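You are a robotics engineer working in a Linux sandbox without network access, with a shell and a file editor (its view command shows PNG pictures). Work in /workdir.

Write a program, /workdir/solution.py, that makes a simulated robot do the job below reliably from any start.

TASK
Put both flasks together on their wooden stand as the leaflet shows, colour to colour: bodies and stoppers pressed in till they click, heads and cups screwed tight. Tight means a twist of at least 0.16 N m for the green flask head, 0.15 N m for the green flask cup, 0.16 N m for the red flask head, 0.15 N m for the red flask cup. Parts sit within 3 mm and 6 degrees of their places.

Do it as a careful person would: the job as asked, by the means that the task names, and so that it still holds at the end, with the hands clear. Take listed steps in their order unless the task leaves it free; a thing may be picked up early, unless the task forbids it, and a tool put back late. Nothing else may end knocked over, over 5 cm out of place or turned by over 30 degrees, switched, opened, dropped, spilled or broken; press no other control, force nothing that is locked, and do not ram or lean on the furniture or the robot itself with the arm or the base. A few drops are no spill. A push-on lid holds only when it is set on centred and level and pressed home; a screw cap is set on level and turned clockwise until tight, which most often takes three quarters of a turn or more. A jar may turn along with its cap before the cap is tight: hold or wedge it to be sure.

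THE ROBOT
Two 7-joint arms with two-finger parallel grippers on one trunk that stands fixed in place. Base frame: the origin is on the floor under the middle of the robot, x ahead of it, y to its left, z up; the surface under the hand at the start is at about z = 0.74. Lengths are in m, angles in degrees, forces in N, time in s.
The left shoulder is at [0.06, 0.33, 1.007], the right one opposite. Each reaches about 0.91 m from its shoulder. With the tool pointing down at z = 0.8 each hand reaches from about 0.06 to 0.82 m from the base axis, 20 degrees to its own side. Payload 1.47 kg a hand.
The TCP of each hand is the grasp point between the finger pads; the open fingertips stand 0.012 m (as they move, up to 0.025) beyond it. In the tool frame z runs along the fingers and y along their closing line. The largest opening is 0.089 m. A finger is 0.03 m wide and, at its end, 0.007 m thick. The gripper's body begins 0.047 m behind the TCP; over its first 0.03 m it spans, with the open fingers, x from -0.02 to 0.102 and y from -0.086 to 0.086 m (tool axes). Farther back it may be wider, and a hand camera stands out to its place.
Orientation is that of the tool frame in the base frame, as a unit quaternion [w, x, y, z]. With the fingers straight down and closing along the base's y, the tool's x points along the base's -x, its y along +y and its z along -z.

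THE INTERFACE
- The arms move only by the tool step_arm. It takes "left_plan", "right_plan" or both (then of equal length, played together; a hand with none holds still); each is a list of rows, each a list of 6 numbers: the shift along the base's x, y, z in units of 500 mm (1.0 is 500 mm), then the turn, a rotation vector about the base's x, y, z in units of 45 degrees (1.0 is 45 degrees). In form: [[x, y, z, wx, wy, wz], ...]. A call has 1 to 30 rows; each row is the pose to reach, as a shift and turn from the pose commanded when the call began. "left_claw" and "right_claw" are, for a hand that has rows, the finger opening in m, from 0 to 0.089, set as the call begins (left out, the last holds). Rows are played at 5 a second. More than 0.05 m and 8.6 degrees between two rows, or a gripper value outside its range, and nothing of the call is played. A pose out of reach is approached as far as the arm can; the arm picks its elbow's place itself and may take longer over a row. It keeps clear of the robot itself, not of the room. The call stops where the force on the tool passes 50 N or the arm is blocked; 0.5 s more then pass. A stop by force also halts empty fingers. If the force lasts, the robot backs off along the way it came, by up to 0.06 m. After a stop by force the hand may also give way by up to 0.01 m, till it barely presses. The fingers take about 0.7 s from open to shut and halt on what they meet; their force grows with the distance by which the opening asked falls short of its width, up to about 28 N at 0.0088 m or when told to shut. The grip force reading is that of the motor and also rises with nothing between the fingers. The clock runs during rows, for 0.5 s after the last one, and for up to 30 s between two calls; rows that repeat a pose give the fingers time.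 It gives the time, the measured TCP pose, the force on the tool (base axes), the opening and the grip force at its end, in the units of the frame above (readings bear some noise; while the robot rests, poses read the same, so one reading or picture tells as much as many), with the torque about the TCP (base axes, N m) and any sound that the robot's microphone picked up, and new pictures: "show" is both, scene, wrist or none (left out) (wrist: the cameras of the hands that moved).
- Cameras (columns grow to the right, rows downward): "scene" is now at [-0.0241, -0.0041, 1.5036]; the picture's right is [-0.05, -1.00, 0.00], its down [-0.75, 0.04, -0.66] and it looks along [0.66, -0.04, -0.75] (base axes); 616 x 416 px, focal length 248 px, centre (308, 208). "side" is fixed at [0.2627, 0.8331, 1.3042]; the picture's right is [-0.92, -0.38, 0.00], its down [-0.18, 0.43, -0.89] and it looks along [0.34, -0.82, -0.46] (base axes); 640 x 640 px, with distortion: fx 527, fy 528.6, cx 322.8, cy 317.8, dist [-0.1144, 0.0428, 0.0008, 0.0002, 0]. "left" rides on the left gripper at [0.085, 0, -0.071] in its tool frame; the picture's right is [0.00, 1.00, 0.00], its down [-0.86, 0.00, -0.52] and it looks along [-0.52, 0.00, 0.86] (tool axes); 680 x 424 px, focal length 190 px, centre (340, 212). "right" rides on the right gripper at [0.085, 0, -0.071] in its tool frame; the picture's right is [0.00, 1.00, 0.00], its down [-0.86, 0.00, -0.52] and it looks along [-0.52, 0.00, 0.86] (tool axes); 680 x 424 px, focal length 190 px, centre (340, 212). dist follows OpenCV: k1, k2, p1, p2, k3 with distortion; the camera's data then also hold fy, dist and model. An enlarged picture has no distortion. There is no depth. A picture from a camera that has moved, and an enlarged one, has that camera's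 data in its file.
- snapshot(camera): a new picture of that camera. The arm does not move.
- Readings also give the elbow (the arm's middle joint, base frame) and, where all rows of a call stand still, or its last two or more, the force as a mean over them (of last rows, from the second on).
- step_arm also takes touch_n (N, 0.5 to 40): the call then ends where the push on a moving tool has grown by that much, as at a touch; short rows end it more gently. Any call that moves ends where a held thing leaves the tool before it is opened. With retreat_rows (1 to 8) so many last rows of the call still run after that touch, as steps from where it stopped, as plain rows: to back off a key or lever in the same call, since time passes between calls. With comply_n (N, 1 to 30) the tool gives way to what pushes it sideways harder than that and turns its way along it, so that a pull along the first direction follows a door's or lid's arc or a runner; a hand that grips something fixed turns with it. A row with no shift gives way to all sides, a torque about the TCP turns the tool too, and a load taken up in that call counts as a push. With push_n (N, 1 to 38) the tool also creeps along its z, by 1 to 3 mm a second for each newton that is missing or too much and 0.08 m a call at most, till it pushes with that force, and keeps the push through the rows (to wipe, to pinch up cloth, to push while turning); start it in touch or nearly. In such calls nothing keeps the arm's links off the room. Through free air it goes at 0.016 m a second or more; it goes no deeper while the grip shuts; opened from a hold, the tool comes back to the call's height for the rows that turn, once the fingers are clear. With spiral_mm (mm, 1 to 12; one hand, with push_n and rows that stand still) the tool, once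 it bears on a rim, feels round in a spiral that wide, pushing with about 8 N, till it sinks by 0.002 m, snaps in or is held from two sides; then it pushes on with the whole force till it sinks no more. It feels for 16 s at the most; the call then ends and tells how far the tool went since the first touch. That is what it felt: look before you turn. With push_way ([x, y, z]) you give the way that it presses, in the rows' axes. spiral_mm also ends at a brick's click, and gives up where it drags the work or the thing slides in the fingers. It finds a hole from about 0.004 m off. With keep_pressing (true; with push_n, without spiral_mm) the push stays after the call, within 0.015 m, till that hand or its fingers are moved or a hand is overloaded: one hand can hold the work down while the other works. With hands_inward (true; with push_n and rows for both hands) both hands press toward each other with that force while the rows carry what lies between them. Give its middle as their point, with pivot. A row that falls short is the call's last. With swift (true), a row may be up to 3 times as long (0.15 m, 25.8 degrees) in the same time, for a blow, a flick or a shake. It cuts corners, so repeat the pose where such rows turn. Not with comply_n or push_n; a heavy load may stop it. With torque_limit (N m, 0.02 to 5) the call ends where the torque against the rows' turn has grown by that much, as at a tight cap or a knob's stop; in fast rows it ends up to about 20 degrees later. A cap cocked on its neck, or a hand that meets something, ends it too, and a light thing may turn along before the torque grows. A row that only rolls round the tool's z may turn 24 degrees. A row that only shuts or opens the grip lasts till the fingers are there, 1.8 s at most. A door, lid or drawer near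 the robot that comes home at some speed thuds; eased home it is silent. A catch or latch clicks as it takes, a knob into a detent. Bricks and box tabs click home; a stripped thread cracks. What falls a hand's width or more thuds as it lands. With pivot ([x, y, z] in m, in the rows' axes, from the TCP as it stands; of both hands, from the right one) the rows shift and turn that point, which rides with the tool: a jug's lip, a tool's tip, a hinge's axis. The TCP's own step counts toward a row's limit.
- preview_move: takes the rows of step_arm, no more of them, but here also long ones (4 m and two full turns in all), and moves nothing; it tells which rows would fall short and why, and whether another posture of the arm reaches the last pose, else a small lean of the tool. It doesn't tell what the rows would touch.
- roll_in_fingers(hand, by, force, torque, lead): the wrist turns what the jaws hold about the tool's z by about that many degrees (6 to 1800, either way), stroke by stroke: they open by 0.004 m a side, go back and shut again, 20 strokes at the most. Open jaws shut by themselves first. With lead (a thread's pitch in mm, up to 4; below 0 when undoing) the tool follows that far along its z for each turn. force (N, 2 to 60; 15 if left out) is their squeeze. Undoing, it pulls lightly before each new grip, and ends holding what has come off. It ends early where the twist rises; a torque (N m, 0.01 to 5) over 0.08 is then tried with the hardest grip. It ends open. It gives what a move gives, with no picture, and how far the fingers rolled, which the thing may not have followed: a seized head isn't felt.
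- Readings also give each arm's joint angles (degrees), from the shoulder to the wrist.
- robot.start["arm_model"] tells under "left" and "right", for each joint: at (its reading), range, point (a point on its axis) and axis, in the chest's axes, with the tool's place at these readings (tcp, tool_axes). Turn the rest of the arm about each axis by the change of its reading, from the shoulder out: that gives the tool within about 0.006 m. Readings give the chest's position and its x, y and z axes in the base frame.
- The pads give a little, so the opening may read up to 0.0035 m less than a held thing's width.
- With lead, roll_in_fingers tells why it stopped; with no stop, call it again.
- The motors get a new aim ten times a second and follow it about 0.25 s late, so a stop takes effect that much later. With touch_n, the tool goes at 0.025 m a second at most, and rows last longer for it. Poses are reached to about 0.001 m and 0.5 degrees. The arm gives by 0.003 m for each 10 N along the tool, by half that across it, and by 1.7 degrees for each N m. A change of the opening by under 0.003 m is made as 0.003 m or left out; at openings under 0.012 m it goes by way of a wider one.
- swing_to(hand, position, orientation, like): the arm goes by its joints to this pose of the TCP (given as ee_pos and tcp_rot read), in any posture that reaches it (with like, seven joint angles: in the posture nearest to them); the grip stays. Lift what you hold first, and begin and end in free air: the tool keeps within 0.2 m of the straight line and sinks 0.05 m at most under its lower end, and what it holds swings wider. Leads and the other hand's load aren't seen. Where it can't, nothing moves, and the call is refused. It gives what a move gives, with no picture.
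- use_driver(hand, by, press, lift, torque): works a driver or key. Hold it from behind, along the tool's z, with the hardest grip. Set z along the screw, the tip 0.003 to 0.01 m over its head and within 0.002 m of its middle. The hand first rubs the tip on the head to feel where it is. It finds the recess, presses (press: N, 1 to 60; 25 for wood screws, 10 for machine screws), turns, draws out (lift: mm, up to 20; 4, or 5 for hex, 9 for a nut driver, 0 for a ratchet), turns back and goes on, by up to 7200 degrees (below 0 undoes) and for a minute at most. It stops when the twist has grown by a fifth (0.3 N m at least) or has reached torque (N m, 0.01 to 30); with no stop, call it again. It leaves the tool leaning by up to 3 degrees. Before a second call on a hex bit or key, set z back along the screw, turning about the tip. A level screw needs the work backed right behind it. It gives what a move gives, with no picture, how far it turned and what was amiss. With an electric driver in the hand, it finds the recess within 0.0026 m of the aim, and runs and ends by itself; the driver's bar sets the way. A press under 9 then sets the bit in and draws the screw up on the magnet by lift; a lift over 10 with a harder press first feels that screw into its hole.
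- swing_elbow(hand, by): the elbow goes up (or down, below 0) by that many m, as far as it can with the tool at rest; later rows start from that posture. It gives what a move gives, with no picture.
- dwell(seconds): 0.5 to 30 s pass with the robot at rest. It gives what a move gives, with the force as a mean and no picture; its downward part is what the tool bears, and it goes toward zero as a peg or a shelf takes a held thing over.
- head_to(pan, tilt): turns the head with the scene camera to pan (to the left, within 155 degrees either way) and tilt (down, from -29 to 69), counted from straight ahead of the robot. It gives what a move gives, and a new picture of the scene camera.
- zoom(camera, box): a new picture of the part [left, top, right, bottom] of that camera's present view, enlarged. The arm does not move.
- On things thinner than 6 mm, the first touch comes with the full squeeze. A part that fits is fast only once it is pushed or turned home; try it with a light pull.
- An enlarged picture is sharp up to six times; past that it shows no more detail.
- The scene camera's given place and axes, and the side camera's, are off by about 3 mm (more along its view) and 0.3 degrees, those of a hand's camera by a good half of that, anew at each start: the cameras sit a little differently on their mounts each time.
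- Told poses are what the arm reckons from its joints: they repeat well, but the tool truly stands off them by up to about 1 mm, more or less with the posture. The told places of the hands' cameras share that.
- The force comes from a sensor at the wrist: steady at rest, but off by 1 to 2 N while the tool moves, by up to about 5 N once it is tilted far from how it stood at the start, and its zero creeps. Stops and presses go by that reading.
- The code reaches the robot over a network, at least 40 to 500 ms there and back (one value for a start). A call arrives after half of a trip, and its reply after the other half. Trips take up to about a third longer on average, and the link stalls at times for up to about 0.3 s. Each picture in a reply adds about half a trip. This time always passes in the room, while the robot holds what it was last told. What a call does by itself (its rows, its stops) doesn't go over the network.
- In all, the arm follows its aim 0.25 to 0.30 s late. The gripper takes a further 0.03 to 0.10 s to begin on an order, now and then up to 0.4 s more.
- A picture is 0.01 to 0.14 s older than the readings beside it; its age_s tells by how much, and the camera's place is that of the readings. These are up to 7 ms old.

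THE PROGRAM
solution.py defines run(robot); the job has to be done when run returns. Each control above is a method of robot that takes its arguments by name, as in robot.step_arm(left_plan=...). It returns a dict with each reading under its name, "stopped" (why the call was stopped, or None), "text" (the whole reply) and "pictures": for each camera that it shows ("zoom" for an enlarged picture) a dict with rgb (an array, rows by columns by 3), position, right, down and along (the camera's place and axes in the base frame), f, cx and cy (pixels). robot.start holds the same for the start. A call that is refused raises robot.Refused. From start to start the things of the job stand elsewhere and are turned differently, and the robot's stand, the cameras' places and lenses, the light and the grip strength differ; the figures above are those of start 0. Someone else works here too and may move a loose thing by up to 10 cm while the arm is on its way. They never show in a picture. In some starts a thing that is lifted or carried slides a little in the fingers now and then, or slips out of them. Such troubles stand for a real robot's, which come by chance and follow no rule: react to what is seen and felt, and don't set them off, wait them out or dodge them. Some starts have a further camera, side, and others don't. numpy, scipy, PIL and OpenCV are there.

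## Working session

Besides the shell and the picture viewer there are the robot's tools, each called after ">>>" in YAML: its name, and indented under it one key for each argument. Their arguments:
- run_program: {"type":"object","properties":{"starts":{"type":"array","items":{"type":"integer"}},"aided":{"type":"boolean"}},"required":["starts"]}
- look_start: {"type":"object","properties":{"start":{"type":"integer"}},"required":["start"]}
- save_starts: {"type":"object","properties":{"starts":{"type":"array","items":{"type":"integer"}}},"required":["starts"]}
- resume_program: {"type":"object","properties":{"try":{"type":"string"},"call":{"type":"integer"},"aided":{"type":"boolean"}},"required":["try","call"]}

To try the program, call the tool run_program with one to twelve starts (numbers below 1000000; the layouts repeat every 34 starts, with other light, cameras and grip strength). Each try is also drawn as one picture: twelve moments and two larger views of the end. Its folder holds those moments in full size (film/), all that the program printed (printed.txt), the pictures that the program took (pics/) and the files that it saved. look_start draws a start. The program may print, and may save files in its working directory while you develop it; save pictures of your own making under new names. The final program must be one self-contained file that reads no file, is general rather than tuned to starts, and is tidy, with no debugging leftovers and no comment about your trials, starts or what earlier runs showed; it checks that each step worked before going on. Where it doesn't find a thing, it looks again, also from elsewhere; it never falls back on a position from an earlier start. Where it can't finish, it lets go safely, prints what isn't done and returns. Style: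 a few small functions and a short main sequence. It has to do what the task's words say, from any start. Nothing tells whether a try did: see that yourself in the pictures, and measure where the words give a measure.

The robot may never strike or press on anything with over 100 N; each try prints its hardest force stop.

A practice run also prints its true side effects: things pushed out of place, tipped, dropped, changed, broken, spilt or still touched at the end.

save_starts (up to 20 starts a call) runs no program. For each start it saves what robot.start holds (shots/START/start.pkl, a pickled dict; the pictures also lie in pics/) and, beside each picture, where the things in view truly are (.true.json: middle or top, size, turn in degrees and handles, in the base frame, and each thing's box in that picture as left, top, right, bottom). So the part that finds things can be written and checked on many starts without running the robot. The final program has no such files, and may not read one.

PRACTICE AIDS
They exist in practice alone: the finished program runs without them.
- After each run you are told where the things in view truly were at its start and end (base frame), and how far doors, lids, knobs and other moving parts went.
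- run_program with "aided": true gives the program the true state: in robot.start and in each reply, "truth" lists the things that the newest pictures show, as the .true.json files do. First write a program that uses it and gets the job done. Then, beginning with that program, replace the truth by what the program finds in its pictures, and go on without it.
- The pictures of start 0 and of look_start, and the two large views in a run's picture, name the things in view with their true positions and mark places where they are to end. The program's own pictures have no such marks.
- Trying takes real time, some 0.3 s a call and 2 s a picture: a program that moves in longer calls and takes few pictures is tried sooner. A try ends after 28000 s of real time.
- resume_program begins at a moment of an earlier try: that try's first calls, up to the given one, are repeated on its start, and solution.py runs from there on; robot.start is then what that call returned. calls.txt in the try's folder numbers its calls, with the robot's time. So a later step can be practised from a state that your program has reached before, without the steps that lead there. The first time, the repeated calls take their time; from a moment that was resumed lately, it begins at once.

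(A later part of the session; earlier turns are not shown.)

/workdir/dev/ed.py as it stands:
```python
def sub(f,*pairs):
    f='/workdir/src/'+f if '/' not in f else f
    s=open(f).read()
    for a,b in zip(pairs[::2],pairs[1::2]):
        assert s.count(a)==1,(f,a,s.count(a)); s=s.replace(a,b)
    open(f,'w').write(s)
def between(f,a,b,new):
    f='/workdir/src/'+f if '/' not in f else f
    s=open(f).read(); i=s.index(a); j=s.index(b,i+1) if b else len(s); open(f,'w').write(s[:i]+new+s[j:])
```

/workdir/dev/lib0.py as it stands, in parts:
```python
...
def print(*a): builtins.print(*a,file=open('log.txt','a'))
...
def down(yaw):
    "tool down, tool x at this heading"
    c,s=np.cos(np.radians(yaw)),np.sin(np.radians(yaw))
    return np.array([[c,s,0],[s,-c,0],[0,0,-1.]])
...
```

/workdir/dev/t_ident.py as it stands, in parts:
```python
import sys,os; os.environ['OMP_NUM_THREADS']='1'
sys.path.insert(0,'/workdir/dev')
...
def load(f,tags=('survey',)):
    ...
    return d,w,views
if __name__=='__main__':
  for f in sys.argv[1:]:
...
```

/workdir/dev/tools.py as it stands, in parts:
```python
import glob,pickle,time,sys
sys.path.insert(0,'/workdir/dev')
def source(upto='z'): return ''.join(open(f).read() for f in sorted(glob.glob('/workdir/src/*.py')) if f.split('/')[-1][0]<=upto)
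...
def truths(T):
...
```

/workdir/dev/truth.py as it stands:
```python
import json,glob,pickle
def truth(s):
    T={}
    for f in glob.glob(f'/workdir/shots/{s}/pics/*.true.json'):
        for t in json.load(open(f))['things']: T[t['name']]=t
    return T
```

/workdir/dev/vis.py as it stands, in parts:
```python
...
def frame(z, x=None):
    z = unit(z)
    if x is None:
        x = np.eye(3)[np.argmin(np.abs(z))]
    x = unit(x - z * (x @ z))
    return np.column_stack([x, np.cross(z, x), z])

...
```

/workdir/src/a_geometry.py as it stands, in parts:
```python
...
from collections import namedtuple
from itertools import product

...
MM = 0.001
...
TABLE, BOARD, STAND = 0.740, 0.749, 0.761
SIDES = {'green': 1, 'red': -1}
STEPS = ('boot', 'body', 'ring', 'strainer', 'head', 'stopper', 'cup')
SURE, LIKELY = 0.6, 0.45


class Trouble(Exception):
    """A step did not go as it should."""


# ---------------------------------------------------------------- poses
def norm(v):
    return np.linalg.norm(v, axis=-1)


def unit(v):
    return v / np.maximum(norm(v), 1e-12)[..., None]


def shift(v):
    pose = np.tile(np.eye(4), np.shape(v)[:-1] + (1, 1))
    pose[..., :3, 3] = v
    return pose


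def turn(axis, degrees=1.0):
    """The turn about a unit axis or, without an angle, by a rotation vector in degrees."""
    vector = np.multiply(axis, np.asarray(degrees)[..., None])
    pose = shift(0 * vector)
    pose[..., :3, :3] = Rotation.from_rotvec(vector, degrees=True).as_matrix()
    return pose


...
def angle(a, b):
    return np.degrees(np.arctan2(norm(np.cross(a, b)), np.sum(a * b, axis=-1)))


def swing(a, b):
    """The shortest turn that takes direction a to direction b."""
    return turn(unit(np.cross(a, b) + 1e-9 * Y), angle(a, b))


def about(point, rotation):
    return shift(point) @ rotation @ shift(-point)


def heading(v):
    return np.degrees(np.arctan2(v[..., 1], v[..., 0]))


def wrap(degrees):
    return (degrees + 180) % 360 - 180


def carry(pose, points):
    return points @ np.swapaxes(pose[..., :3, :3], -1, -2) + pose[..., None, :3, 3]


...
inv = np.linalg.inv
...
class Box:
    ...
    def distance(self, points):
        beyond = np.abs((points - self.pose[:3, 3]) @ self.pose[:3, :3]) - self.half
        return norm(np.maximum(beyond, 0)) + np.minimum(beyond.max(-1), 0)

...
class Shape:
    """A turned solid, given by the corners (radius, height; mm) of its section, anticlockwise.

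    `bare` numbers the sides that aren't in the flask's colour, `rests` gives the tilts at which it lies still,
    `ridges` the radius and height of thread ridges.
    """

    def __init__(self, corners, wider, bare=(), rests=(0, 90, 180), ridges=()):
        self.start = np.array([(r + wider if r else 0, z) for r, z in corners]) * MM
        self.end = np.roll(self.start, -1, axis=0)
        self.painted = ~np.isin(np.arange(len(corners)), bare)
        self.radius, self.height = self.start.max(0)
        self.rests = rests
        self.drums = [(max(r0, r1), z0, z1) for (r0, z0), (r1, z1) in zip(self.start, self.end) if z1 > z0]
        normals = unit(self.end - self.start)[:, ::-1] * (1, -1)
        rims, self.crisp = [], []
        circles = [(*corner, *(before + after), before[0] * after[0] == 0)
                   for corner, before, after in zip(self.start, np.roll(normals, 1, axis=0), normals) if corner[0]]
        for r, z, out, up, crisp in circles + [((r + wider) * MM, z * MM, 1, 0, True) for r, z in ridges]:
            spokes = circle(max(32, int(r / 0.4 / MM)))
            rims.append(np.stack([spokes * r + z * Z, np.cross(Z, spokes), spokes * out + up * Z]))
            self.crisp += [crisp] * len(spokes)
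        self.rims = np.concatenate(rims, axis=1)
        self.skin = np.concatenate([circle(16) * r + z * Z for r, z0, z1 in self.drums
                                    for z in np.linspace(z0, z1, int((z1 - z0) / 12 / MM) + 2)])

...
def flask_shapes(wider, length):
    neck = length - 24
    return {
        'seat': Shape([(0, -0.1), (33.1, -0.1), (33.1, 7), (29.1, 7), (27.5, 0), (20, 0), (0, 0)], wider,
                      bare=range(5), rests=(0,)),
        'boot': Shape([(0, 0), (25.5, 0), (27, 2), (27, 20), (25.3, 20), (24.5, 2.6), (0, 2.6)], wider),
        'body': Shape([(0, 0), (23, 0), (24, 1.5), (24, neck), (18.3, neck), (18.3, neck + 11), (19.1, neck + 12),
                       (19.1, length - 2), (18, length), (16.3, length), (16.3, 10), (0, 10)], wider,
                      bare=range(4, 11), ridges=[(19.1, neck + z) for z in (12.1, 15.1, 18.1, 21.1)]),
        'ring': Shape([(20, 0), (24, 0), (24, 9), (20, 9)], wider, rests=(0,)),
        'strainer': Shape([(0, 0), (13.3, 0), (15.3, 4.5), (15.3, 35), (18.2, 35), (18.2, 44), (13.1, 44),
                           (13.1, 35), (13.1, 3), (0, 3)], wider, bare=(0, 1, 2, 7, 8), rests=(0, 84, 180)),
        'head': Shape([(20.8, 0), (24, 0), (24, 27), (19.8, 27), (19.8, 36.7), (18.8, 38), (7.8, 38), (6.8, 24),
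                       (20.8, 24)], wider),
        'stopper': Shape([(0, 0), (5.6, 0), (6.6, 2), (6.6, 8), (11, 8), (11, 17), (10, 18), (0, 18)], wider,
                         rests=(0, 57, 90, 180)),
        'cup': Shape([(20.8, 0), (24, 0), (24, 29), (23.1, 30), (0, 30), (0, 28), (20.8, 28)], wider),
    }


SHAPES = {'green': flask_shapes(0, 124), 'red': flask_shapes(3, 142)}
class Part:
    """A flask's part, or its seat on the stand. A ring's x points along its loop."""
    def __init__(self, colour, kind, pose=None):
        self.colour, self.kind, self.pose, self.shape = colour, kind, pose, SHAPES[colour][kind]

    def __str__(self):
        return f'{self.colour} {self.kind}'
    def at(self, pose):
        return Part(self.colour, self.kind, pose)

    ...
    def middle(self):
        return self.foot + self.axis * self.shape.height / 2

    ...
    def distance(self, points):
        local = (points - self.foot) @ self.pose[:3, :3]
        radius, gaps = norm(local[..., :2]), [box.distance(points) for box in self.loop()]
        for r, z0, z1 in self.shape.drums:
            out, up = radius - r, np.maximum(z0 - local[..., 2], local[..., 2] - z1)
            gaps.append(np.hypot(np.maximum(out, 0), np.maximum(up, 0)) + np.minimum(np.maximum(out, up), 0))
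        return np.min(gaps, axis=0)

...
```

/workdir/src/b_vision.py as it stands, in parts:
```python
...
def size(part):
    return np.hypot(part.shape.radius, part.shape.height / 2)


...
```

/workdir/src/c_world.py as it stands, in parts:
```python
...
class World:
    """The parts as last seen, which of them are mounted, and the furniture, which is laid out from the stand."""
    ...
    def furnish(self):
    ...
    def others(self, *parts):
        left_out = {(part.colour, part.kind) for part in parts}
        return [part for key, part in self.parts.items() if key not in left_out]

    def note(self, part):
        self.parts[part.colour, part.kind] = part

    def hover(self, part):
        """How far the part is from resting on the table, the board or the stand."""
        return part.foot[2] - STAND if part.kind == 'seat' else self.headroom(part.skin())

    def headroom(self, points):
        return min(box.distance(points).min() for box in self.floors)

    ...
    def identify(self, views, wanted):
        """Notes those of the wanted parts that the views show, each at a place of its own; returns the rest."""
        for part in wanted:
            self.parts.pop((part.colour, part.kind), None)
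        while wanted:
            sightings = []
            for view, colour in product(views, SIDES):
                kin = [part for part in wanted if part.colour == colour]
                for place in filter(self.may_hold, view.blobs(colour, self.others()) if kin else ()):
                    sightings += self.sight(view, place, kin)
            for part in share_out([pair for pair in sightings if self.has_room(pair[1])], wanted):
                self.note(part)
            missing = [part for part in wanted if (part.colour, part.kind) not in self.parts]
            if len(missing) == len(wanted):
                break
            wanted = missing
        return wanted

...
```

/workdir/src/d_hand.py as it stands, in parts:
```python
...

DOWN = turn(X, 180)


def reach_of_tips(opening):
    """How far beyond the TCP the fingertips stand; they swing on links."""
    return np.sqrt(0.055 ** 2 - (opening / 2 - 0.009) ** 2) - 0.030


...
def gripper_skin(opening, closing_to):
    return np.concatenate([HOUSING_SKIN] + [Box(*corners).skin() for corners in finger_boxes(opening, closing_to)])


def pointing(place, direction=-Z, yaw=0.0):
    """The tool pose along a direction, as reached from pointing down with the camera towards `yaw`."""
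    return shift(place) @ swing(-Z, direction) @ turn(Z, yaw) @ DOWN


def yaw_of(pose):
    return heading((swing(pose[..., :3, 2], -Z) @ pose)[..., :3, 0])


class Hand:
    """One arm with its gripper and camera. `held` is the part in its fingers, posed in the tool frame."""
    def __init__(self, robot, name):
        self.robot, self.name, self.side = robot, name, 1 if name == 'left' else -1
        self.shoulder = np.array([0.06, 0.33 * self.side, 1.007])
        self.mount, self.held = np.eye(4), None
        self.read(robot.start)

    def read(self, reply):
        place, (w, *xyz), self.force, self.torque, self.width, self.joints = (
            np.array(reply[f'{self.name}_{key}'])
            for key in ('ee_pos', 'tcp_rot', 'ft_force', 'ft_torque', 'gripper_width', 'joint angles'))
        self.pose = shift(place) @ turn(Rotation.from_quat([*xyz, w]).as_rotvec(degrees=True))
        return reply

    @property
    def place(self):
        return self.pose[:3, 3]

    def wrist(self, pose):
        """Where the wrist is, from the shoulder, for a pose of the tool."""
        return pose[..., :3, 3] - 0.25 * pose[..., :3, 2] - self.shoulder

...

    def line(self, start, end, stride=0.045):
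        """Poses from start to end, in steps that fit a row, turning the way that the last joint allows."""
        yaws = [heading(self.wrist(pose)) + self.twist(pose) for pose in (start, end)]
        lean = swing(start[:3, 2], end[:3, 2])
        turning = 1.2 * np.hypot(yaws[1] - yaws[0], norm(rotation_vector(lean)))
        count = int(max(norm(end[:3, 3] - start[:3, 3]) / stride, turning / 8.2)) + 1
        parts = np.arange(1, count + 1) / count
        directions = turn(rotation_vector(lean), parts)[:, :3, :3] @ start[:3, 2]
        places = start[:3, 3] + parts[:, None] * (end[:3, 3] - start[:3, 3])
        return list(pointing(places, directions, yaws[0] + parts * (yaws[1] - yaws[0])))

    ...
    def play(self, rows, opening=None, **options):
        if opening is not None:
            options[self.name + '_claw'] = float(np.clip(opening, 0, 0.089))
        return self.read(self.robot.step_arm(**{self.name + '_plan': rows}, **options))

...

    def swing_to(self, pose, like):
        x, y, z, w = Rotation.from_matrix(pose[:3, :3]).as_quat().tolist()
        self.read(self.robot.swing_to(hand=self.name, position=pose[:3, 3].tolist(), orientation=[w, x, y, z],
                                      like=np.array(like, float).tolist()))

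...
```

```bash
cd /workdir; python3 - <<'E'
import sys
sys.path.insert(0,'dev')
from ed import *
sub('a_geometry.py',
'''    `bare` numbers the sides that aren't in the flask's colour, `rests` gives the tilts at which it lies still,
    `ridges` the radius and height of thread ridges.
''','''    `bands` are where it can be gripped (radius, from, to), `bare` numbers the sides that aren't in the flask's
    colour, `rests` gives the tilts at which it lies still, `ridges` the radius and height of thread ridges.
''',
'corners, wider, bare=()','corners, wider, bands=(), bare=()',
'        self.rests = rests\n','        self.rests, self.bands = rests, [np.add(band, (wider, 0, 0)) * MM for band in bands]\n',
'''(24.5, 2.6), (0, 2.6)], wider),''','''(24.5, 2.6), (0, 2.6)], wider,
                      [(27, 9, 20)]),''',
'''(16.3, 10), (0, 10)], wider,
''','''(16.3, 10), (0, 10)], wider,
                      [(19.1, neck + 2, neck + 22), (24, neck - 34, neck - 10)],
''',
'(20, 9)], wider, rests','(20, 9)], wider, [(24, 2, 9)], rests',
'''(13.1, 3), (0, 3)], wider, bare=(0, 1, 2, 7, 8), rests''','''(13.1, 3), (0, 3)], wider, [(18.2, 35.5, 44)], bare=(0, 1, 2, 7, 8),
                          rests''',
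'(20.8, 24)], wider),','(20.8, 24)], wider, [(24, 9, 27)]),',
'''(0, 18)], wider,
                         rests''','''(0, 18)], wider,
                         [(11, 9, 17)], rests''',
'''(20.8, 28)], wider),''','''(20.8, 28)], wider,
                     [(24, 9, 29)]),''',
'''SURE, LIKELY = 0.6, 0.45
''','''SURE, LIKELY = 0.6, 0.45

# What each part sits on, how far its foot ends up below that one's top, how much higher it rests until it is
# pressed or screwed home (mm).
FITS = {'boot': ('seat', 7, 0), 'body': ('boot', 17.4, 1.5), 'ring': ('body', 24, 0), 'strainer': ('body', 35, 0),
        'head': ('body', 13.1, 6), 'stopper': ('head', 8, 1.5), 'cup': ('head', 10, 5.5)}
''',
'''def about(point''','''def raised(pose, height):
    return shift(Z * height) @ pose


def about(point''',
'''self.colour, self.kind, self.pose, self.shape = colour, kind, pose, SHAPES[colour][kind]
''','''self.colour, self.kind, self.pose, self.shape = colour, kind, pose, SHAPES[colour][kind]
        self.key = colour, kind
''')
sub('c_world.py',
'''        left_out = {(part.colour, part.kind) for part in parts}
        return [part for key, part in self.parts.items() if key not in left_out]
''','''        return [other for other in self.parts.values() if all(other.key != part.key for part in parts)]
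''',
'''        self.parts[part.colour, part.kind] = part
''','''        self.parts[part.key] = part

    def forget(self, part):
        self.parts.pop(part.key, None)
        self.mounted.discard(part.key)

    def flask(self, colour):
        """The seat of a colour and what is mounted on it."""
        return [part for part in self.others() if part.colour == colour and part.key in self.mounted | {(colour, 'seat')}]

    def shift_flask(self, seen):
        """Moves a whole flask to where one of its parts was seen."""
        offset = shift((seen.foot - self.parts[seen.key].foot) * (1, 1, 0))
        for part in self.flask(seen.colour):
            self.note(part.at(offset @ part.pose))

    def seated(self, part, home=True):
        """The part in its place on the flask: pressed or screwed home, or just set on."""
        kind, sink, proud = FITS[part.kind]
        base = self.parts[part.colour, kind]
        foot = base.foot + Z * (base.shape.height - (sink - proud * (not home)) * MM)
        return part.at(shift(foot) @ turn(Z, heading(self.origin[:3, 1] * SIDES[part.colour])))

    def clearance(self, points, *ignored):
        """How far the points keep from the walls and the parts."""
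        points = points.reshape(-1, 3)
        gaps = [box.distance(points).min() for box in self.walls]
        for part in self.others(*ignored):
            close = points[norm(points - part.middle) < size(part) + 0.06]
            gaps.append(part.distance(close).min(initial=1))
        return min(gaps)
''',
'self.parts.pop((part.colour, part.kind), None)\n        while','self.forget(part)\n        while',
'if (part.colour, part.kind) not in self.parts]','if part.key not in self.parts]')
sub('d_hand.py',
'''DOWN = turn(X, 180)
''','''DOWN = turn(X, 180)
REACH, MAX_TILT = 0.705, 61
''',
'''        self.mount, self.held = np.eye(4), None
''','''        self.mount, self.held, self.clicked = np.eye(4), None, False
''',
'''        return reply

''','''        self.clicked |= any(line.startswith('heard') and ('snap' in line or 'click' in line)
                            for line in reply.get('text', '').splitlines())
        return reply

''',
'''    def line(self, start''','''    def effort(self, pose):
        """How awkward a pose is for the arm; infinite where it can't be expected to get there."""
        tilt, twist = angle(pose[..., :3, 2], -Z), np.abs(self.twist(pose))
        reach = np.maximum(norm(self.wrist(pose)), norm(self.wrist(raised(pose, 0.06))))
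        possible = (tilt < MAX_TILT) & (twist < 140) & (reach > 0.33) & (reach < REACH)
        return np.where(possible, tilt ** 2 / 45 + (twist / 30) ** 2 + ((reach - 0.5) / 0.05) ** 2, np.inf)

    def within_reach(self, pose):
        """The pose, drawn level towards the shoulder if it is too far out."""
        *across, up = self.wrist(pose)
        excess = max(norm(across) - np.sqrt(REACH ** 2 - up ** 2), 0)
        return shift(-excess * unit(np.array([*across, 0]))) @ pose

    def gets_to(self, pose):
        """Asks the robot whether the arm can come down to a pose from above."""
        above = raised(pose, 0.06)
        way = self.line(self.pose, above)
        rows = self.rows(way[3::4] + [above, pose])
        return 'every row is in reach' in self.robot.preview_move(**{self.name + '_plan': rows})['text']

    def line(self, start''',
'''    def swing_to(self''','''    def grip(self, opening):
        self.play([[0] * 6], opening)

    def swing_to(self''')
open('src/e_plan.py','w').write('''# ---------------------------------------------------------------- planning

# `pitch` is the angle between the tool and the part's axis, `held` the part in the tool frame.
Grip = namedtuple('Grip', 'cost hand pose pitch width opening held')

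# Where on the pads a part may be pinched: aside from their middle and back from their tips (mm), and at what cost.
PINCHES = ((0, 12, 0), (0, 6, 8), (0, 3, 35), (7, 6, 25), (-7, 6, 25), (11, 3.5, 60), (-11, 3.5, 60))


def grips(world, hand, part):
    """All grips with the pads flat against one of the part's bands that the arm may reach."""
    if part.kind == 'ring':
        spins = np.add.outer((0, 180), np.arange(-30, 31, 10)).ravel()
    else:
        spins = heading(part.pose[2, :3]) * (part.tilt > 5) + np.arange(0, 360, 15)
    for pitch, (aside, depth, cost) in product(range(-165, 181, 15), PINCHES):
        radius, low, high = part.shape.bands[-1 if abs(pitch) > 20 else 0]
        tips, depth = reach_of_tips(2 * radius), min(depth * MM, (high - low) / 2 if pitch == 0 else 1)
        poses = (part.pose @ shift(Z * (low + high) / 2) @ turn(Z, spins) @ turn(Y, pitch) @ DOWN
                 @ shift((aside * MM, 0, depth - tips)))
        costs = cost + hand.effort(poses) + np.abs(wrap(yaw_of(poses) - yaw_of(hand.pose))) / 10
        slopes = np.abs(angle(poses[:, :3, 1], Z) - 90)
        corners = np.array(list(product((-0.015, 0.015), (-radius - 0.01, radius + 0.01), [tips])))
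        for pose, cost, slope in zip(poses, costs, slopes):
            if np.isfinite(cost) and slope < 25 and world.headroom(carry(pose, corners)) > 0:
                for gap, extra in ((9 * MM, 0), (4 * MM, 20)):
                    yield Grip(cost + slope + extra, hand, pose, abs(pitch), 2 * radius, 2 * (radius + gap),
                               part.at(inv(pose) @ part.pose))


def can_take(world, grip, margin):
    """Whether the open fingers get down to a grip without touching anything."""
    part, skin = grip.held.at(grip.pose @ grip.held.pose), carry(grip.pose, gripper_skin(grip.opening, grip.width))
    if world.headroom(skin) < margin / 4:
        return False
    skins = skin + np.array([0, 0.015, 0.035, 0.07])[:, None, None] * Z
    return part.distance(skins).min() > margin / 4 and world.clearance(skins, part) > margin


def carrying(held, goal, yaw):
    """The tool pose that brings a held part, upright, to a goal. Only a ring's loop settles the yaw."""
    if held.kind == 'ring':
        return goal.pose @ inv(held.pose)
    upright = swing((DOWN @ held.pose)[:3, 2], Z) @ DOWN
    return shift(goal.foot) @ turn(Z, yaw) @ shift(-(upright @ held.pose)[:3, 3]) @ upright


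def yaws_at(world, hand, held, goal, opening):
    """The yaws of the tool at which a hand can work at a part's place on the flask, the handiest first."""
    outward, skin = heading(goal.foot - hand.shoulder), gripper_skin(opening, opening - 0.02)
    for margin, yaw in product((12 * MM, 3 * MM), outward + np.array([0, 30, -30, 60, -60, 90, -90, 120, -120])):
        pose = carrying(held, goal, yaw)
        if np.isfinite(hand.effort(pose)) and world.clearance(carry(pose, skin), held, *world.flask(held.colour)) > margin:
            yield yaw


def rest_for(part, pitch):
    """The most upright rest to which a part can be turned in a grip."""
    return min((rest for rest in part.shape.rests if abs(pitch - rest) < MAX_TILT), default=0)


def put_downs(world, hand, held, width):
    """Tool poses that set a held part on a free spot, as upright as can be, and how far it then has to drop."""
    axis = (DOWN @ held.pose)[:3, 2]
    rest = turn(Z, heading(axis)) @ turn(Y, rest_for(held, angle(axis, Z)))
    lean = swing(axis, rest[:3, 2]) @ DOWN
    part, gripper = held.at(lean @ held.pose), gripper_skin(width + 0.018, width)
    lean = shift(-np.append(part.middle[:2], part.skin()[:, 2].min())) @ lean
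    drop = max(1.5 * MM - carry(lean, gripper)[:, 2].min(), 0)
    spots = [np.array([world.origin[0, 3] - back, y, TABLE + drop])
             for back, y in product((0.20, 0.25, 0.30), np.arange(-0.2, 0.21, 0.05))]

    def poses():
        free = np.array([spot for spot in spots if world.clearance(spot, held) > 0.06]).reshape(-1, 1, 3)
        options = (shift(free) @ turn(Z, np.arange(0, 360, 20)) @ lean).reshape(-1, 4, 4)
        costs = hand.effort(options) + (options[:, 1, 3] / 0.03) ** 2
        for pose in options[np.argsort(costs)[:np.isfinite(costs).sum()]]:
            skin = carry(pose, gripper)
            if world.headroom(skin) > MM and world.clearance(skin, held) > 0.015:
                yield pose

    return poses(), drop


def plan(world, hands, part):
    """The best grip on a part, and whether it will do for mounting; if not, the part is to be set down anew."""
    options, goal = [grip for hand in hands for grip in grips(world, hand, part)], world.seated(part)

    def mounts(grip):
        return next(yaws_at(world, grip.hand, grip.held, goal, grip.opening), None) is not None

    def helps(grip, most):
        poses, drop = put_downs(world, grip.hand, grip.held, grip.width)
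        return drop <= most and next(poses, None) is not None

    def with_put_down(grip):
        rest = rest_for(part, grip.pitch)
        return grip.cost + (grip.pitch - rest) ** 2 / 45 + 2 * rest

    able = [hand for hand in hands if np.isfinite(hand.effort(pointing(goal.middle + 0.03 * Z)))]
    direct = sorted((grip for grip in options if grip.pitch == 0 and grip.hand in able), key=lambda grip: grip.cost)
    for margin, grip in product((6 * MM, 2 * MM), direct):
        if can_take(world, grip, margin) and mounts(grip) and grip.hand.gets_to(grip.pose):
            return grip, True
    staged = sorted((grip for grip in options if rest_for(part, grip.pitch) <= max(part.tilt - 20, 0)), key=with_put_down)
    for (margin, drop), grip in product(((6 * MM, 0), (2 * MM, 3 * MM), (2 * MM, 15 * MM)), staged):
        if can_take(world, grip, margin) and helps(grip, drop) and grip.hand.gets_to(grip.pose):
            return grip, False
    raise Trouble('there is no room to grip it')


def route(world, hand, goal, opening):
    """Poses to the goal: straight up, across at the lowest height that is clear, and straight down."""
    skin = np.concatenate([gripper_skin(opening, hand.width)] + ([hand.held.skin()] if hand.held else []))
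    for height in np.arange(min(hand.place[2], goal[2, 3]), 1.2, 0.02):
        up, over = (hand.within_reach(raised(pose, height - pose[2, 3])) if height > pose[2, 3] else pose
                    for pose in (hand.pose, goal))
        swept = carry(np.array([up] + hand.line(up, over, 0.025)), skin)
        if world.headroom(swept) > 0.02 and world.clearance(swept) > 0.02:
            corners = [hand.pose] + [up] * (up is not hand.pose) + [over] * (over is not goal) + [goal]
            return [pose for start, end in zip(corners, corners[1:]) for pose in hand.line(start, end) + [end]]
    raise Trouble(f'there is no clear way for the {hand.name} hand')


def holding_pose(world, hand, body):
    """A level grip on a flask's body from the robot's side, with room for the hand to come in from behind."""
    skin = gripper_skin(0.089, 0.089)
    for margin, yaw, dip in product((10 * MM, 3 * MM), hand.side * np.array([-10, 0, -20, 10, -30, 20, -40]), (0, 10)):
        direction = (turn(Z, yaw) @ turn(Y, dip))[:3, 0]
        pose = pointing(np.append(body.foot[:2], 0.835) - 6 * MM * direction, direction, yaw)
        swept = carry(pose @ shift(np.linspace(-0.08, 0, 5)[:, None] * Z), skin)
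        if world.clearance(swept, *world.flask(body.colour)) > margin:
            return pose
    raise Trouble('there is no room to hold the flask')


''')
E
cat > dev/t_plan.py <<'E'
import sys,os; os.environ['OMP_NUM_THREADS']='1'
sys.path.insert(0,'/workdir/dev')
from tools import *
from truth import truth
ns={}; exec(source('e'),ns); globals().update(ns)
class R:
    def __init__(s,st): s.start=st
    def preview_move(s,**k): return dict(text='every row is in reach')
def world_of(s,rng):
    T=truths(truth(s)); w=World()
    for k,(c,t,y) in T.items():
        if k[1]=='seat': w.note(Part(*k,shift([c[0],c[1],STAND])))
    w.furnish(); late=[]
    for k,(c,t,y) in sorted(T.items(),key=lambda kv:kv[1][1]):
        if k[1]=='seat': continue
        p=Part(*k); opts=[]
        for h in (range(0,360,10) if t else [0]):
            pose=shift(c)@turn(Z,h)@turn(Y,t)@turn(Z,y-h)@shift(-Z*p.shape.height/2); q=p.at(pose)
            opts.append((abs(w.hover(q))+max(0,-w.clearance(q.skin()))+rng.random()*0.0005,q))
        q=min(opts,key=lambda o:o[0])[1]; w.note(q.at(raised(q.pose,-w.hover(q))))
    return w
if __name__=='__main__':
  for s in map(int,sys.argv[1:]):
    rng=np.random.default_rng(s); w=world_of(s,rng); r=R(pickle.load(open(f'shots/{s}/start.pkl','rb'))); hands=[Hand(r,'left'),Hand(r,'right')]
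    for h in hands: h.pose=pointing([0.33,max(0.42*h.side,w.origin[1,3]-0.46),1.03])
    out=[]; t0=time.process_time()
    for kind in STEPS:
        for col in SIDES:
            if (col,kind) not in w.parts: out.append(f'{col[0]}-{kind}:UNKNOWN'); p=Part(col,kind); w.note(w.seated(p)); w.mounted.add(p.key); continue
            txt=''
            for it in range(5):
                p=w.parts[col,kind]
                try: g,direct=plan(w,hands,p)
                except Trouble as e: txt+=f' FAIL(t{p.tilt:.0f} {p.middle*1e3})'; break
                tilt=angle(g.pose[:3,2],-Z); odd=f'{"" if can_take(w,g,0.006) else "!"}{"" if g.opening-g.width>0.01 else "n"}'
                if direct:
                    if tilt>25 or odd: txt+=f' {g.hand.name[0].upper()}{tilt:.0f}{odd}'
                    break
                poses,drop=put_downs(w,g.hand,g.held,g.width); q=next(poses); n=p.at(raised(q,-drop)@g.held.pose)
                txt+=f' {g.hand.name[0]}[{p.tilt:.0f}>{n.tilt:.0f} {tilt:.0f}/{angle(q[:3,2],-Z):.0f}{odd}{" d%.0f"%(drop*1e3) if drop else ""}]'; w.note(n)
            else: txt+=' LOOP'
            w.note(w.seated(p)); w.mounted.add(p.key)
            if kind in('head','cup'):
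                hs=sorted(hands,key=lambda h:h.effort(pointing(w.parts[p.key].middle)))
                try:
                    hp=holding_pose(w,hs[1],w.parts[col,'body']); a=heading(hp[:3,2])*hs[1].side; d=90-angle(hp[:3,2],-Z)
                    if round(a)!=-10 or d>1: txt+=f' hold{a:.0f}/{d:.0f}'
                except Trouble: txt+=' NOHOLD'
            if txt: out.append(f'{col[0]}-{kind}{txt}')
    print(s,'%.0fs'%(time.process_time()-t0),'; '.join(out),flush=True)
E
python3 dev/t_plan.py $(seq 0 16) > /tmp/a.txt 2>&1 & python3 dev/t_plan.py $(seq 17 33) > /tmp/b.txt 2>&1; wait; cat /tmp/a.txt /tmp/b.txt
```

```text
0 5s g-body l[90>0 45/45]; r-strainer l[0>0 0/0]; r-cup l[0>0 15/15]
1 7s g-body l[90>0 47/45]; r-body l[82>0 39/45]; g-strainer r[0>0 0/0]; g-cup r[0>0 0/0]; r-cup l[0>0 0/0]
2 6s g-body FAIL(t90 [708. 235. 773.]); r-body FAIL(t90 [ 619. -170.  776.]); r-ring l[19>0 10/15 d1]; g-strainer r[0>0 0/0]; g-cup l[0>0 15/15]; r-cup l[0>0 0/0]
3 9s g-body l[82>0 37/45]; r-body r[90>0 30/60]; g-ring R19n; r-ring l[0>0 0/0]; r-strainer l[0>0 0/0]; g-head l[0>0 0/0]; r-head r[19>0 13/30]; g-stopper FAIL(t57 [807.  222.  750.4]); g-cup r[0>0 0/0] l[0>0 0/0] r[0>0 0/0] l[0>0 0/0] r[0>0 0/0] LOOP; r-cup l[0>0 0/0]
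4 6s g-body r[90>0 30/60]; r-body r[90>0 45/45]; r-strainer l[0>0 0/0]
5 4s g-body l[90>0 45/45]; r-body FAIL(t90 [ 733. -102.  776.]); r-strainer l[0>0 15/15]; r-cup l[0>0 0/0]
6 6s g-body l[90>0 45/45]; r-body FAIL(t90 [ 742. -221.  776.]); r-strainer l[0>0 0/0]; r-stopper r[0>0 15/15]; r-cup l[0>0 0/0]
7 5s r-body FAIL(t91 [ 745.  -146.   775.3]); r-ring l[13>0 13/0n]; r-strainer l[0>0 0/0]
8 5s g-body l[90>0 30/60]; r-body r[90>0 45/45]; g-strainer r[0>0 0/0]; g-cup r[0>0 0/0]; r-cup l[0>0 0/0]
9 6s g-body l[90>0 33/60]; r-body l[90>0 30/60]; g-strainer r[84>0 24/60]; g-cup r[0>0 15/15]
10 6s g-body l[90>0 45/45]; r-body r[90>0 45/45]; r-ring l[0>0 0/0]; r-strainer l[0>0 0/0]; r-cup l[0>0 0/0]
11 12s g-body l[90>0 45/45]; r-body r[90>0 33/60]; r-ring l[11>0 11/0]; g-strainer r[0>0 15/15]; r-strainer l[0>0 0/0]; r-stopper r[0>0 0/0] l[0>0 0/0] r[0>0 0/0] l[0>0 0/0] r[0>0 0/0] LOOP; g-cup r[0>0 30/30n]; r-cup l[0>0 0/0] r[0>0 0/0] l[0>0 0/0] r[0>0 0/0] l[0>0 0/0] LOOP
12 4s g-body FAIL(t90 [720. 113. 773.]); r-body FAIL(t90 [ 677. -422.  776.]); g-ring R13n; g-strainer r[84>0 39/45]; r-strainer l[0>0 0/0]
13 5s g-body r[90>0 45/45n]; r-body r[90>0 45/45]; g-strainer r[0>0 0/0]; r-stopper FAIL(t180 [ 777. -112.  749.]); g-cup r[0>0 15/15]
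14 11s g-body l[90>0 45/45]; r-body r[90>0 45/45n]; r-ring l[0>0 0/0]; r-strainer l[0>0 15/15]; g-head l[0>0 0/0]; g-stopper l[0>0 0/0] r[0>0 0/0] l[0>0 0/0] r[0>0 0/0] l[0>0 0/0] LOOP; g-cup r[0>0 15/15] l[0>0 0/0] r[0>0 0/0] l[0>0 0/0] r[0>0 0/0] LOOP; r-cup l[0>0 15/15]
15 7s g-body r[90>0 45/45]; r-body r[90>0 45/45]; g-strainer r[0>0 0/0]; r-stopper r[0>0 15/15]; g-cup r[0>0 0/0]; r-cup l[0>0 0/0]
16 7s g-body l[0>0 15/15]; r-body l[90>0 33/60!]; g-strainer r[84>0 39/45]; r-strainer r[0>0 15/15]; g-head l[0>0 0/0]; g-stopper l[0>0 0/0]
17 5s g-body l[90>0 30/60]; r-body r[90>0 45/45]; g-strainer r[0>0 0/0]; g-stopper FAIL(t180 [729. 491. 749.]); r-stopper FAIL(t57 [ 753.  -215.   752.8]); g-cup r[0>0 0/0]
18 6s g-body FAIL(t90 [726. 153. 773.]); r-body FAIL(t90 [ 675.  -331.   775.9]); r-ring l[0>0 0/0]; r-strainer l[0>0 0/0]; r-stopper r[0>0 15/15]; g-cup r[16>0 14/30]; r-cup l[0>0 0/0]
19 10s g-body l[90>0 47/45]; r-body r[84>0 39/45]; g-strainer r[0>0 0/0]; r-head r[0>0 0/0]; g-stopper l[0>0 15/15]; r-stopper r[58>0 28/30] l[0>0 0/0] r[0>0 0/0] l[0>0 0/0] r[0>0 0/0] LOOP; g-cup r[15>0 33/45]; r-cup l[0>0 0/0] r[0>0 0/0] l[0>0 0/0] r[0>0 0/0] l[0>0 0/0] LOOP
20 5s g-body FAIL(t90 [709. 173. 773.]); r-body r[90>0 30/60!n]; g-strainer r[0>0 0/0]; g-cup r[0>0 15/15]
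21 7s g-body l[90>0 45/45]; r-body r[90>0 45/45]; r-ring R15!n; r-strainer l[0>0 0/0]; r-stopper l[0>0 15/15]; r-cup l[0>0 0/0]
22 4s g-body l[90>0 45/45]; r-body FAIL(t90 [ 703. -268.  776.]); g-strainer r[0>0 15/15]; g-cup r[0>0 0/0]
23 7s g-body l[90>0 30/60]; r-body r[90>0 45/45]; r-ring l[0>0 0/0]; r-strainer l[0>0 0/0]; r-stopper FAIL(t180 [ 668. -483.  749.]); g-cup r[17>0 31/45]; r-cup l[0>0 0/0]
24 5s g-body FAIL(t90 [712. 285. 773.]); r-body r[90>0 45/45]; g-strainer r[84>0 39/45]; r-stopper r[0>0 0/0]
25 4s g-body l[90>0 30/60]; r-body FAIL(t90 [ 744. -271.  776.]); g-strainer r[0>0 0/0]; r-cup l[0>0 0/0]
26 7s g-body FAIL(t90 [711. 196. 773.]); r-body r[90>0 30/60]; g-ring r[19>0 19/0n]; g-strainer r[0>0 0/0]; r-strainer l[84>0 39/45]; g-cup r[0>0 15/15]
27 6s g-body r[90>0 33/60]; r-body FAIL(t90 [ 736. -297.  776.]); r-ring l[0>0 0/0]; r-strainer l[0>0 0/0]; g-cup l[0>0 15/15]; r-cup l[0>0 0/0]
28 16s g-body l[99>0 54/45]; r-body FAIL(t90 [ 870.  -340.   766.8]); g-ring r[20>0 14/15n d1]; r-ring l[0>0 0/0]; g-strainer r[0>0 0/0]; r-strainer l[0>0 15/15]; r-stopper r[0>0 0/0] l[0>0 0/0] r[0>0 0/0] l[0>0 0/0] r[0>0 0/0] LOOP; g-cup l[0>0 30/30!]; r-cup l[0>0 0/0] r[0>0 0/0] l[0>0 0/0] r[0>0 0/0] l[0>0 0/0] LOOP
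29 7s g-body l[90>0 45/45]; r-body r[90>0 45/45]; g-ring R13n; r-strainer l[0>0 0/0]; g-head l[0>0 0/0]; g-stopper l[0>0 0/0]; g-cup r[0>0 15/15]; r-cup l[0>0 15/15]
30 11s g-body FAIL(t90 [674.  193.  772.9]); r-body r[90>0 45/45]; r-ring l[0>0 0/0]; g-strainer r[0>0 15/15]; r-strainer l[0>0 15/15]; g-head l[0>0 15/15]; r-head r[14>0 16/30]; g-stopper l[0>0 0/0] r[0>0 0/0] l[0>0 0/0] r[0>0 0/0] l[0>0 0/0] LOOP; g-cup r[0>0 0/0] l[0>0 0/0] r[0>0 0/0] l[0>0 0/0] r[0>0 0/0] LOOP; r-cup l[0>0 0/0]
31 6s g-body l[90>0 30/60]; r-body r[90>0 45/45]; g-strainer FAIL(t84 [770.  -83.  757.3]); g-cup l[17>0 14/30]; r-cup l[0>0 15/15]
32 11s g-body l[0>0 15/15]; r-body FAIL(t90 [ 749. -468.  776.]); r-ring l[0>0 0/0]; r-strainer l[0>0 0/0]; g-head l[0>0 0/0]; g-stopper l[0>0 0/0] r[0>0 0/0] l[0>0 0/0] r[0>0 0/0] l[0>0 0/0] LOOP; r-stopper r[0>0 15/15]; g-cup r[0>0 15/15] l[0>0 0/0] r[0>0 0/0] l[0>0 0/0] r[0>0 0/0] LOOP; r-cup l[0>0 0/0]
33 6s g-body l[90>0 45/45]; r-body r[90>0 45/45]; g-ring R6n; r-strainer l[0>0 0/0]; g-cup r[15>0 15/30]; r-cup l[0>0 0/0]
```

```bash
cd /workdir; cat > /tmp/r.py <<'E'
import sys; sys.path.insert(0,'/workdir/dev')
from t_plan import *
np.set_printoptions(precision=4)
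st=pickle.load(open('shots/0/start.pkl','rb')); m=st['arm_model']['left']; P=np.array(m['point']); A=np.array(m['axis']); print(P,A,m['tcp'],m['at'],sep='\n')
seen={}
for s in range(34):
    T=truths(truth(s)); c=(T['green','seat'][0]+T['red','seat'][0])/2; seen.setdefault((round(c[0],3),round(c[1],3)),[]).append(s)
for (x,y),v in sorted(seen.items()):
    o=[]
    for dy,z in ((.06,0.9345),(-.06,0.9525)):
        o.append(min(norm([x-0.06,y+dy-sh,z+0.25-1.007]) for sh in(.33,-.33))); o.append(min(norm([x-0.06,y+dy-sh,z+0.035+0.25-1.007]) for sh in(.33,-.33)))
    print(x,y,v,np.round(o,3))
E
python3 /tmp/r.py; cat dev/kin.py
```

```text
[[0.06   0.33   0.    ]
 [0.06   0.33   0.    ]
 [0.0461 0.3376 0.2926]
 [0.0908 0.3102 0.2954]
 [0.3899 0.1269 0.2782]
 [0.3899 0.1269 0.2782]
 [0.4547 0.0873 0.1812]]
[[ 0.      0.     -1.    ]
 [ 0.4809  0.8768  0.    ]
 [ 0.0473 -0.0259 -0.9985]
 [ 0.5226  0.8525  0.0026]
 [-0.8217  0.5029  0.2682]
 [ 0.5222  0.8528  0.0006]
 [ 0.0001 -0.0007  1.    ]]
[0.4547, 0.0874, 0.0314]
[28.74, -3.09, 2.77, 108.65, 0.12, 74.47, -148.46]
0.603 -0.14 [16] [0.624 0.634 0.592 0.604]
0.603 -0.09 [0, 4, 7, 12] [0.645 0.656 0.605 0.617]
0.603 -0.04 [5, 6, 10, 18, 21, 23, 27, 33] [0.65  0.66  0.621 0.633]
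0.603 0.01 [1, 2, 8, 15, 25, 31] [0.628 0.638 0.641 0.653]
0.603 0.06 [9, 13, 17, 20, 22, 26] [0.609 0.62  0.665 0.676]
0.603 0.16 [24] [0.582 0.593 0.621 0.633]
0.653 -0.14 [29] [0.668 0.678 0.638 0.649]
0.653 -0.09 [3, 14, 30, 32] [0.688 0.698 0.65  0.661]
0.653 0.01 [11, 28] [0.671 0.681 0.684 0.695]
0.653 0.11 [19] [0.639 0.65  0.684 0.695]
import numpy as np
from scipy.spatial.transform import Rotation as Rot
def skew(a): return np.array([[0,-a[2],a[1]],[a[2],0,-a[0]],[-a[1],a[0],0]])
class Arm:
    def __init__(s,start,h):
        m=start['arm_model'][h]; C=np.array(start['chest axes']).T; o=np.array(start['chest position'])
        s.at=np.radians(m['at']); s.lim=np.radians(m['range'])
        s.pt=np.array(m['point'])@C.T+o; s.ax=np.array(m['axis'])@C.T; s.ax/=np.linalg.norm(s.ax,axis=1)[:,None]
        s.tcp=C@m['tcp']+o; s.R=Rot.from_matrix(C@np.array(m['tool_axes']).T).as_matrix()
        s.K=np.array([skew(a) for a in s.ax])
    def fk(s,q):
        n=len(q); R=np.tile(np.eye(3),(n,1,1)); t=np.zeros((n,3)); P=np.empty((n,7,3)); A=np.empty((n,7,3)); d=q-s.at
        for j in range(7):
            P[:,j]=R@s.pt[j]+t; A[:,j]=R@s.ax[j]
            R=R@(np.eye(3)+np.sin(d[:,j,None,None])*s.K[j]+(1-np.cos(d[:,j,None,None]))*(s.K[j]@s.K[j]))
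            t=P[:,j]-R@s.pt[j]
        return R@s.tcp+t,R@s.R,P,A
    def ik(s,p,R,q,pull=0.0,it=60):
        q=q.copy()
        for i in range(it):
            x,Q,P,A=s.fk(q); e=np.c_[p-x,0.2*Rot.from_matrix(R@Q.transpose(0,2,1)).as_rotvec()]
            J=np.concatenate([np.cross(A,x[:,None]-P),0.2*A],2)
            Ji=J@np.linalg.inv(J.transpose(0,2,1)@J+2e-4*np.eye(6))
            z=-q*np.array([0,0,1,0,0,0,0])*(pull if i<it-12 else 0)
            d=(Ji@(e-(z[:,None]@J)[:,0])[...,None])[...,0]+z
            d*=np.minimum(1,0.3/np.abs(d).max(1))[:,None]; q=np.clip(q+d,s.lim[:,0]+0.05,s.lim[:,1]-0.05)
        return q,np.linalg.norm(e,axis=1)
```

```bash
cd /workdir; python3 - <<'E'
import sys
sys.path.insert(0,'dev')
from ed import *
sub('d_hand.py','norm(self.wrist(raised(pose, 0.06))))','norm(self.wrist(raised(pose, 0.035))))')
between('e_plan.py','    able = [','    raise Trouble(\'there is no room to grip','''    direct = sorted((grip for grip in options if grip.pitch == 0), key=lambda grip: grip.cost)
    for margin, grip in product((6 * MM, 2 * MM), direct):
        if mounts(grip) and can_take(world, grip, margin) and grip.hand.gets_to(grip.pose):
            return grip, True
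    options.sort(key=with_put_down)
    righting = [grip for grip in options if rest_for(part, grip.pitch) < part.tilt - 20]
    for (margin, drop), grip in chain(product(LENIENCE, righting), product(LENIENCE, options)):
        if can_take(world, grip, margin) and helps(grip, drop) and grip.hand.gets_to(grip.pose):
            return grip, False
''')
sub('e_plan.py','''(-11, 3.5, 60))
''','''(-11, 3.5, 60))

# The room that a grip leaves to other things and the height from which a part is let go, from the best to the worst.
LENIENCE = ((6 * MM, 0), (2 * MM, 3 * MM), (2 * MM, 15 * MM))
''')
sub('a_geometry.py','import product','import chain, product')
sub('/workdir/dev/t_plan.py','(range(0,360,10) if t else [0])','((y-90,y+90) if t>70 and t<110 and k[1]=="body" else range(0,360,10) if t else [0])',
"if tilt>25 or odd:","if tilt>25 or odd or p.tilt>25:")
E
python3 dev/t_plan.py $(seq 0 16) > /tmp/a.txt 2>&1 & python3 dev/t_plan.py $(seq 17 33) > /tmp/b.txt 2>&1; wait; cat /tmp/a.txt /tmp/b.txt | sed -E 's/[gr]-[a-z]+ [lr]\[0>0 (0\/0|15\/15)\](; |$)//g; s/[gr]-body [lr]\[90>0 (45\/45|3[03]\/60)\](; |$)//g'
```

```text
0 11s 
1 5s g-body l[90>90 0/0] r[90>0 30/60]; r-body r[82>0 37/45]
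2 6s r-body r[90>90 0/0] l[90>0 30/60]; r-ring l[19>0 10/15 d1]; 
3 17s g-body l[82>0 22/60]; g-ring R19n; r-head r[19>0 13/30]; g-stopper FAIL(t57 [807.  222.  750.4]); 
4 8s g-body l[90>90 0/0] r[90>0 30/60]; r-body r[90>0 33/60!]; 
5 12s 
6 13s g-body l[90>90 15/15] r[90>0 30/60]; r-body r[90>0 47/45]; 
7 10s r-body r[91>90 29/30] l[90>0 30/60]; r-ring l[13>0 13/0n]; 
8 6s g-body l[90>90 15/15] r[90>0 30/60]; 
9 6s g-strainer r[84>0 24/60]; 
10 17s r-body l[90>90 21/15] r[90>0 45/45]; 
11 17s r-body r[90>90 15/15] l[90>0 30/60]; r-ring l[11>0 11/0]; g-cup r[0>0 30/30n]; 
12 11s r-boot r[19>0 4/15]; g-body l[90>90 15/15] r[90>0 30/60]; g-ring R13n; g-strainer r[84>0 39/45]; 
13 10s g-body r[90>0 45/45n]; r-body r[90>90 0/0] l[90>0 30/60]; r-stopper FAIL(t180 [ 777. -112.  749.]); 
14 15s 
15 4s 
16 7s g-strainer r[84>0 39/45]; 
17 15s g-stopper l[180>180 0/0n] r[180>180 0/0] l[180>180 0/0] r[180>180 0/0] l[180>180 0/0] LOOP; r-stopper r[57>57 23/18] r[57>0 12/45]; 
18 14s r-body r[90>90 0/0] l[90>0 30/60]; g-cup r[16>0 14/30]; 
19 13s g-body l[90>90 0/0] r[90>0 45/45]; r-body r[84>90 16/0] l[90>0 45/45]; r-stopper r[58>0 28/30]; g-cup r[15>0 33/45]
20 10s g-body l[90>90 0/0] r[90>0 30/60]; r-body r[90>0 33/60!n]; 
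21 13s r-ring R15!n; 
22 10s g-body l[90>90 15/15] r[90>0 30/60]; r-body r[90>0 33/60!]; 
23 17s r-stopper r[180>180 0/0] l[180>180 0/0] r[180>180 0/0] l[180>180 0/0] r[180>180 0/0] LOOP; g-cup r[17>0 31/45]; 
24 10s g-body l[90>90 0/0] l[90>0 30/60]; g-strainer r[84>0 39/45]; 
25 5s 
26 11s g-ring r[19>0 19/0n]; r-strainer l[84>0 39/45]; 
27 15s r-body r[90>90 15/15] l[90>0 30/60]; 
28 21s g-body l[99>90 6/15] r[90>0 30/60]; r-body FAIL(t90 [ 870. -340.  767.]); g-ring r[20>0 14/15n d1]; g-cup l[0>0 15/15!]; 
29 18s r-body r[90>90 0/0] l[90>0 30/60]; g-ring R13n; 
30 18s r-body r[90>90 15/15] l[90>0 30/60]; r-head r[14>0 16/30]; 
31 6s g-strainer r[84>84 16/6] l[84>0 39/45]; g-cup l[17>0 14/30]
32 22s 
33 12s r-body r[90>90 0/0] l[90>0 30/60]; g-ring R6n; g-cup r[15>0 15/30]; 
```

```bash
cd /workdir; cat > /tmp/r.py <<'E'
import sys; sys.path.insert(0,'/workdir/dev')
from t_plan import *
print(truth(3).keys())
for s in range(34):
    R_=truth(s); T=truths(R_); c=(T['green','seat'][0]+T['red','seat'][0])/2
    L=[t for n,t in R_.items() if 'leaflet' in n or 'sheet' in n]
    near=[(k[0][0]+k[1],((v[0]-c)*1e3)[:2].round(),v[1]) for k,v in T.items() if v[0][0]-c[0]>0.115 and v[0][1]-c[1]>0.05]
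    print(s,c[0],[((np.array(t['centre'])-c)*1e3).round() for t in L],near)
E
python3 /tmp/r.py | cut -c1-230; python3 -c "
from PIL import Image
import glob
im=Image.open('/workdir/shots/3/pics/000_left.png'); print(im.size); im.crop((140,0,680,260)).resize((1350,650),Image.BICUBIC).save('/tmp/o.png')"
```

```text
dict_keys(['green flask boot', 'green carry ring', 'small tea strainer', 'red flask boot', 'red carry ring', 'large tea strainer', 'green flask body', 'green flask head', 'green spout stopper', 'green flask cup', 'red flask body',
0 0.603 [] []
1 0.603 [] []
2 0.603 [] [('gstopper', array([125., 303.]), 0)]
3 0.653 [] [('gstopper', array([154., 312.]), 57)]
4 0.603 [] []
5 0.603 [] [('rstrainer', array([124., 237.]), 0)]
6 0.603 [] [('gbody', array([123., 116.]), 90), ('ghead', array([122., 342.]), 0)]
7 0.603 [] []
8 0.603 [] [('rstrainer', array([123., 331.]), 0)]
9 0.603 [] [('gbody', array([123., 192.]), 90)]
10 0.603 [] []
11 0.653 [] []
12 0.603 [] [('gbody', array([117., 203.]), 90)]
13 0.603 [] [('rstrainer', array([131., 315.]), 0)]
14 0.653 [] [('rstrainer', array([132., 258.]), 0)]
15 0.603 [] []
16 0.603 [] []
17 0.603 [] [('ghead', array([124., 266.]), 0), ('gstopper', array([126., 431.]), 180)]
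18 0.603 [] [('rstrainer', array([120., 281.]), 0), ('gbody', array([123., 193.]), 90)]
19 0.653 [] [('gstopper', array([135., 197.]), 0)]
20 0.603 [] [('ghead', array([122., 333.]), 0)]
21 0.603 [] []
22 0.603 [] []
23 0.603 [] [('gcup', array([151.,  81.]), 17)]
24 0.603 [] [('rstrainer', array([129., 242.]), 0)]
25 0.603 [] []
26 0.603 [] []
27 0.603 [] [('gcup', array([132.,  63.]), 0)]
28 0.653 [] [('rstrainer', array([121., 262.]), 0)]
29 0.653 [] []
30 0.653 [] []
31 0.603 [] [('ghead', array([119., 306.]), 0)]
32 0.653 [] []
33 0.603 [] [('gbody', array([125., 330.]), 90), ('gstopper', array([130., 168.]), 0)]
(680, 424)
```

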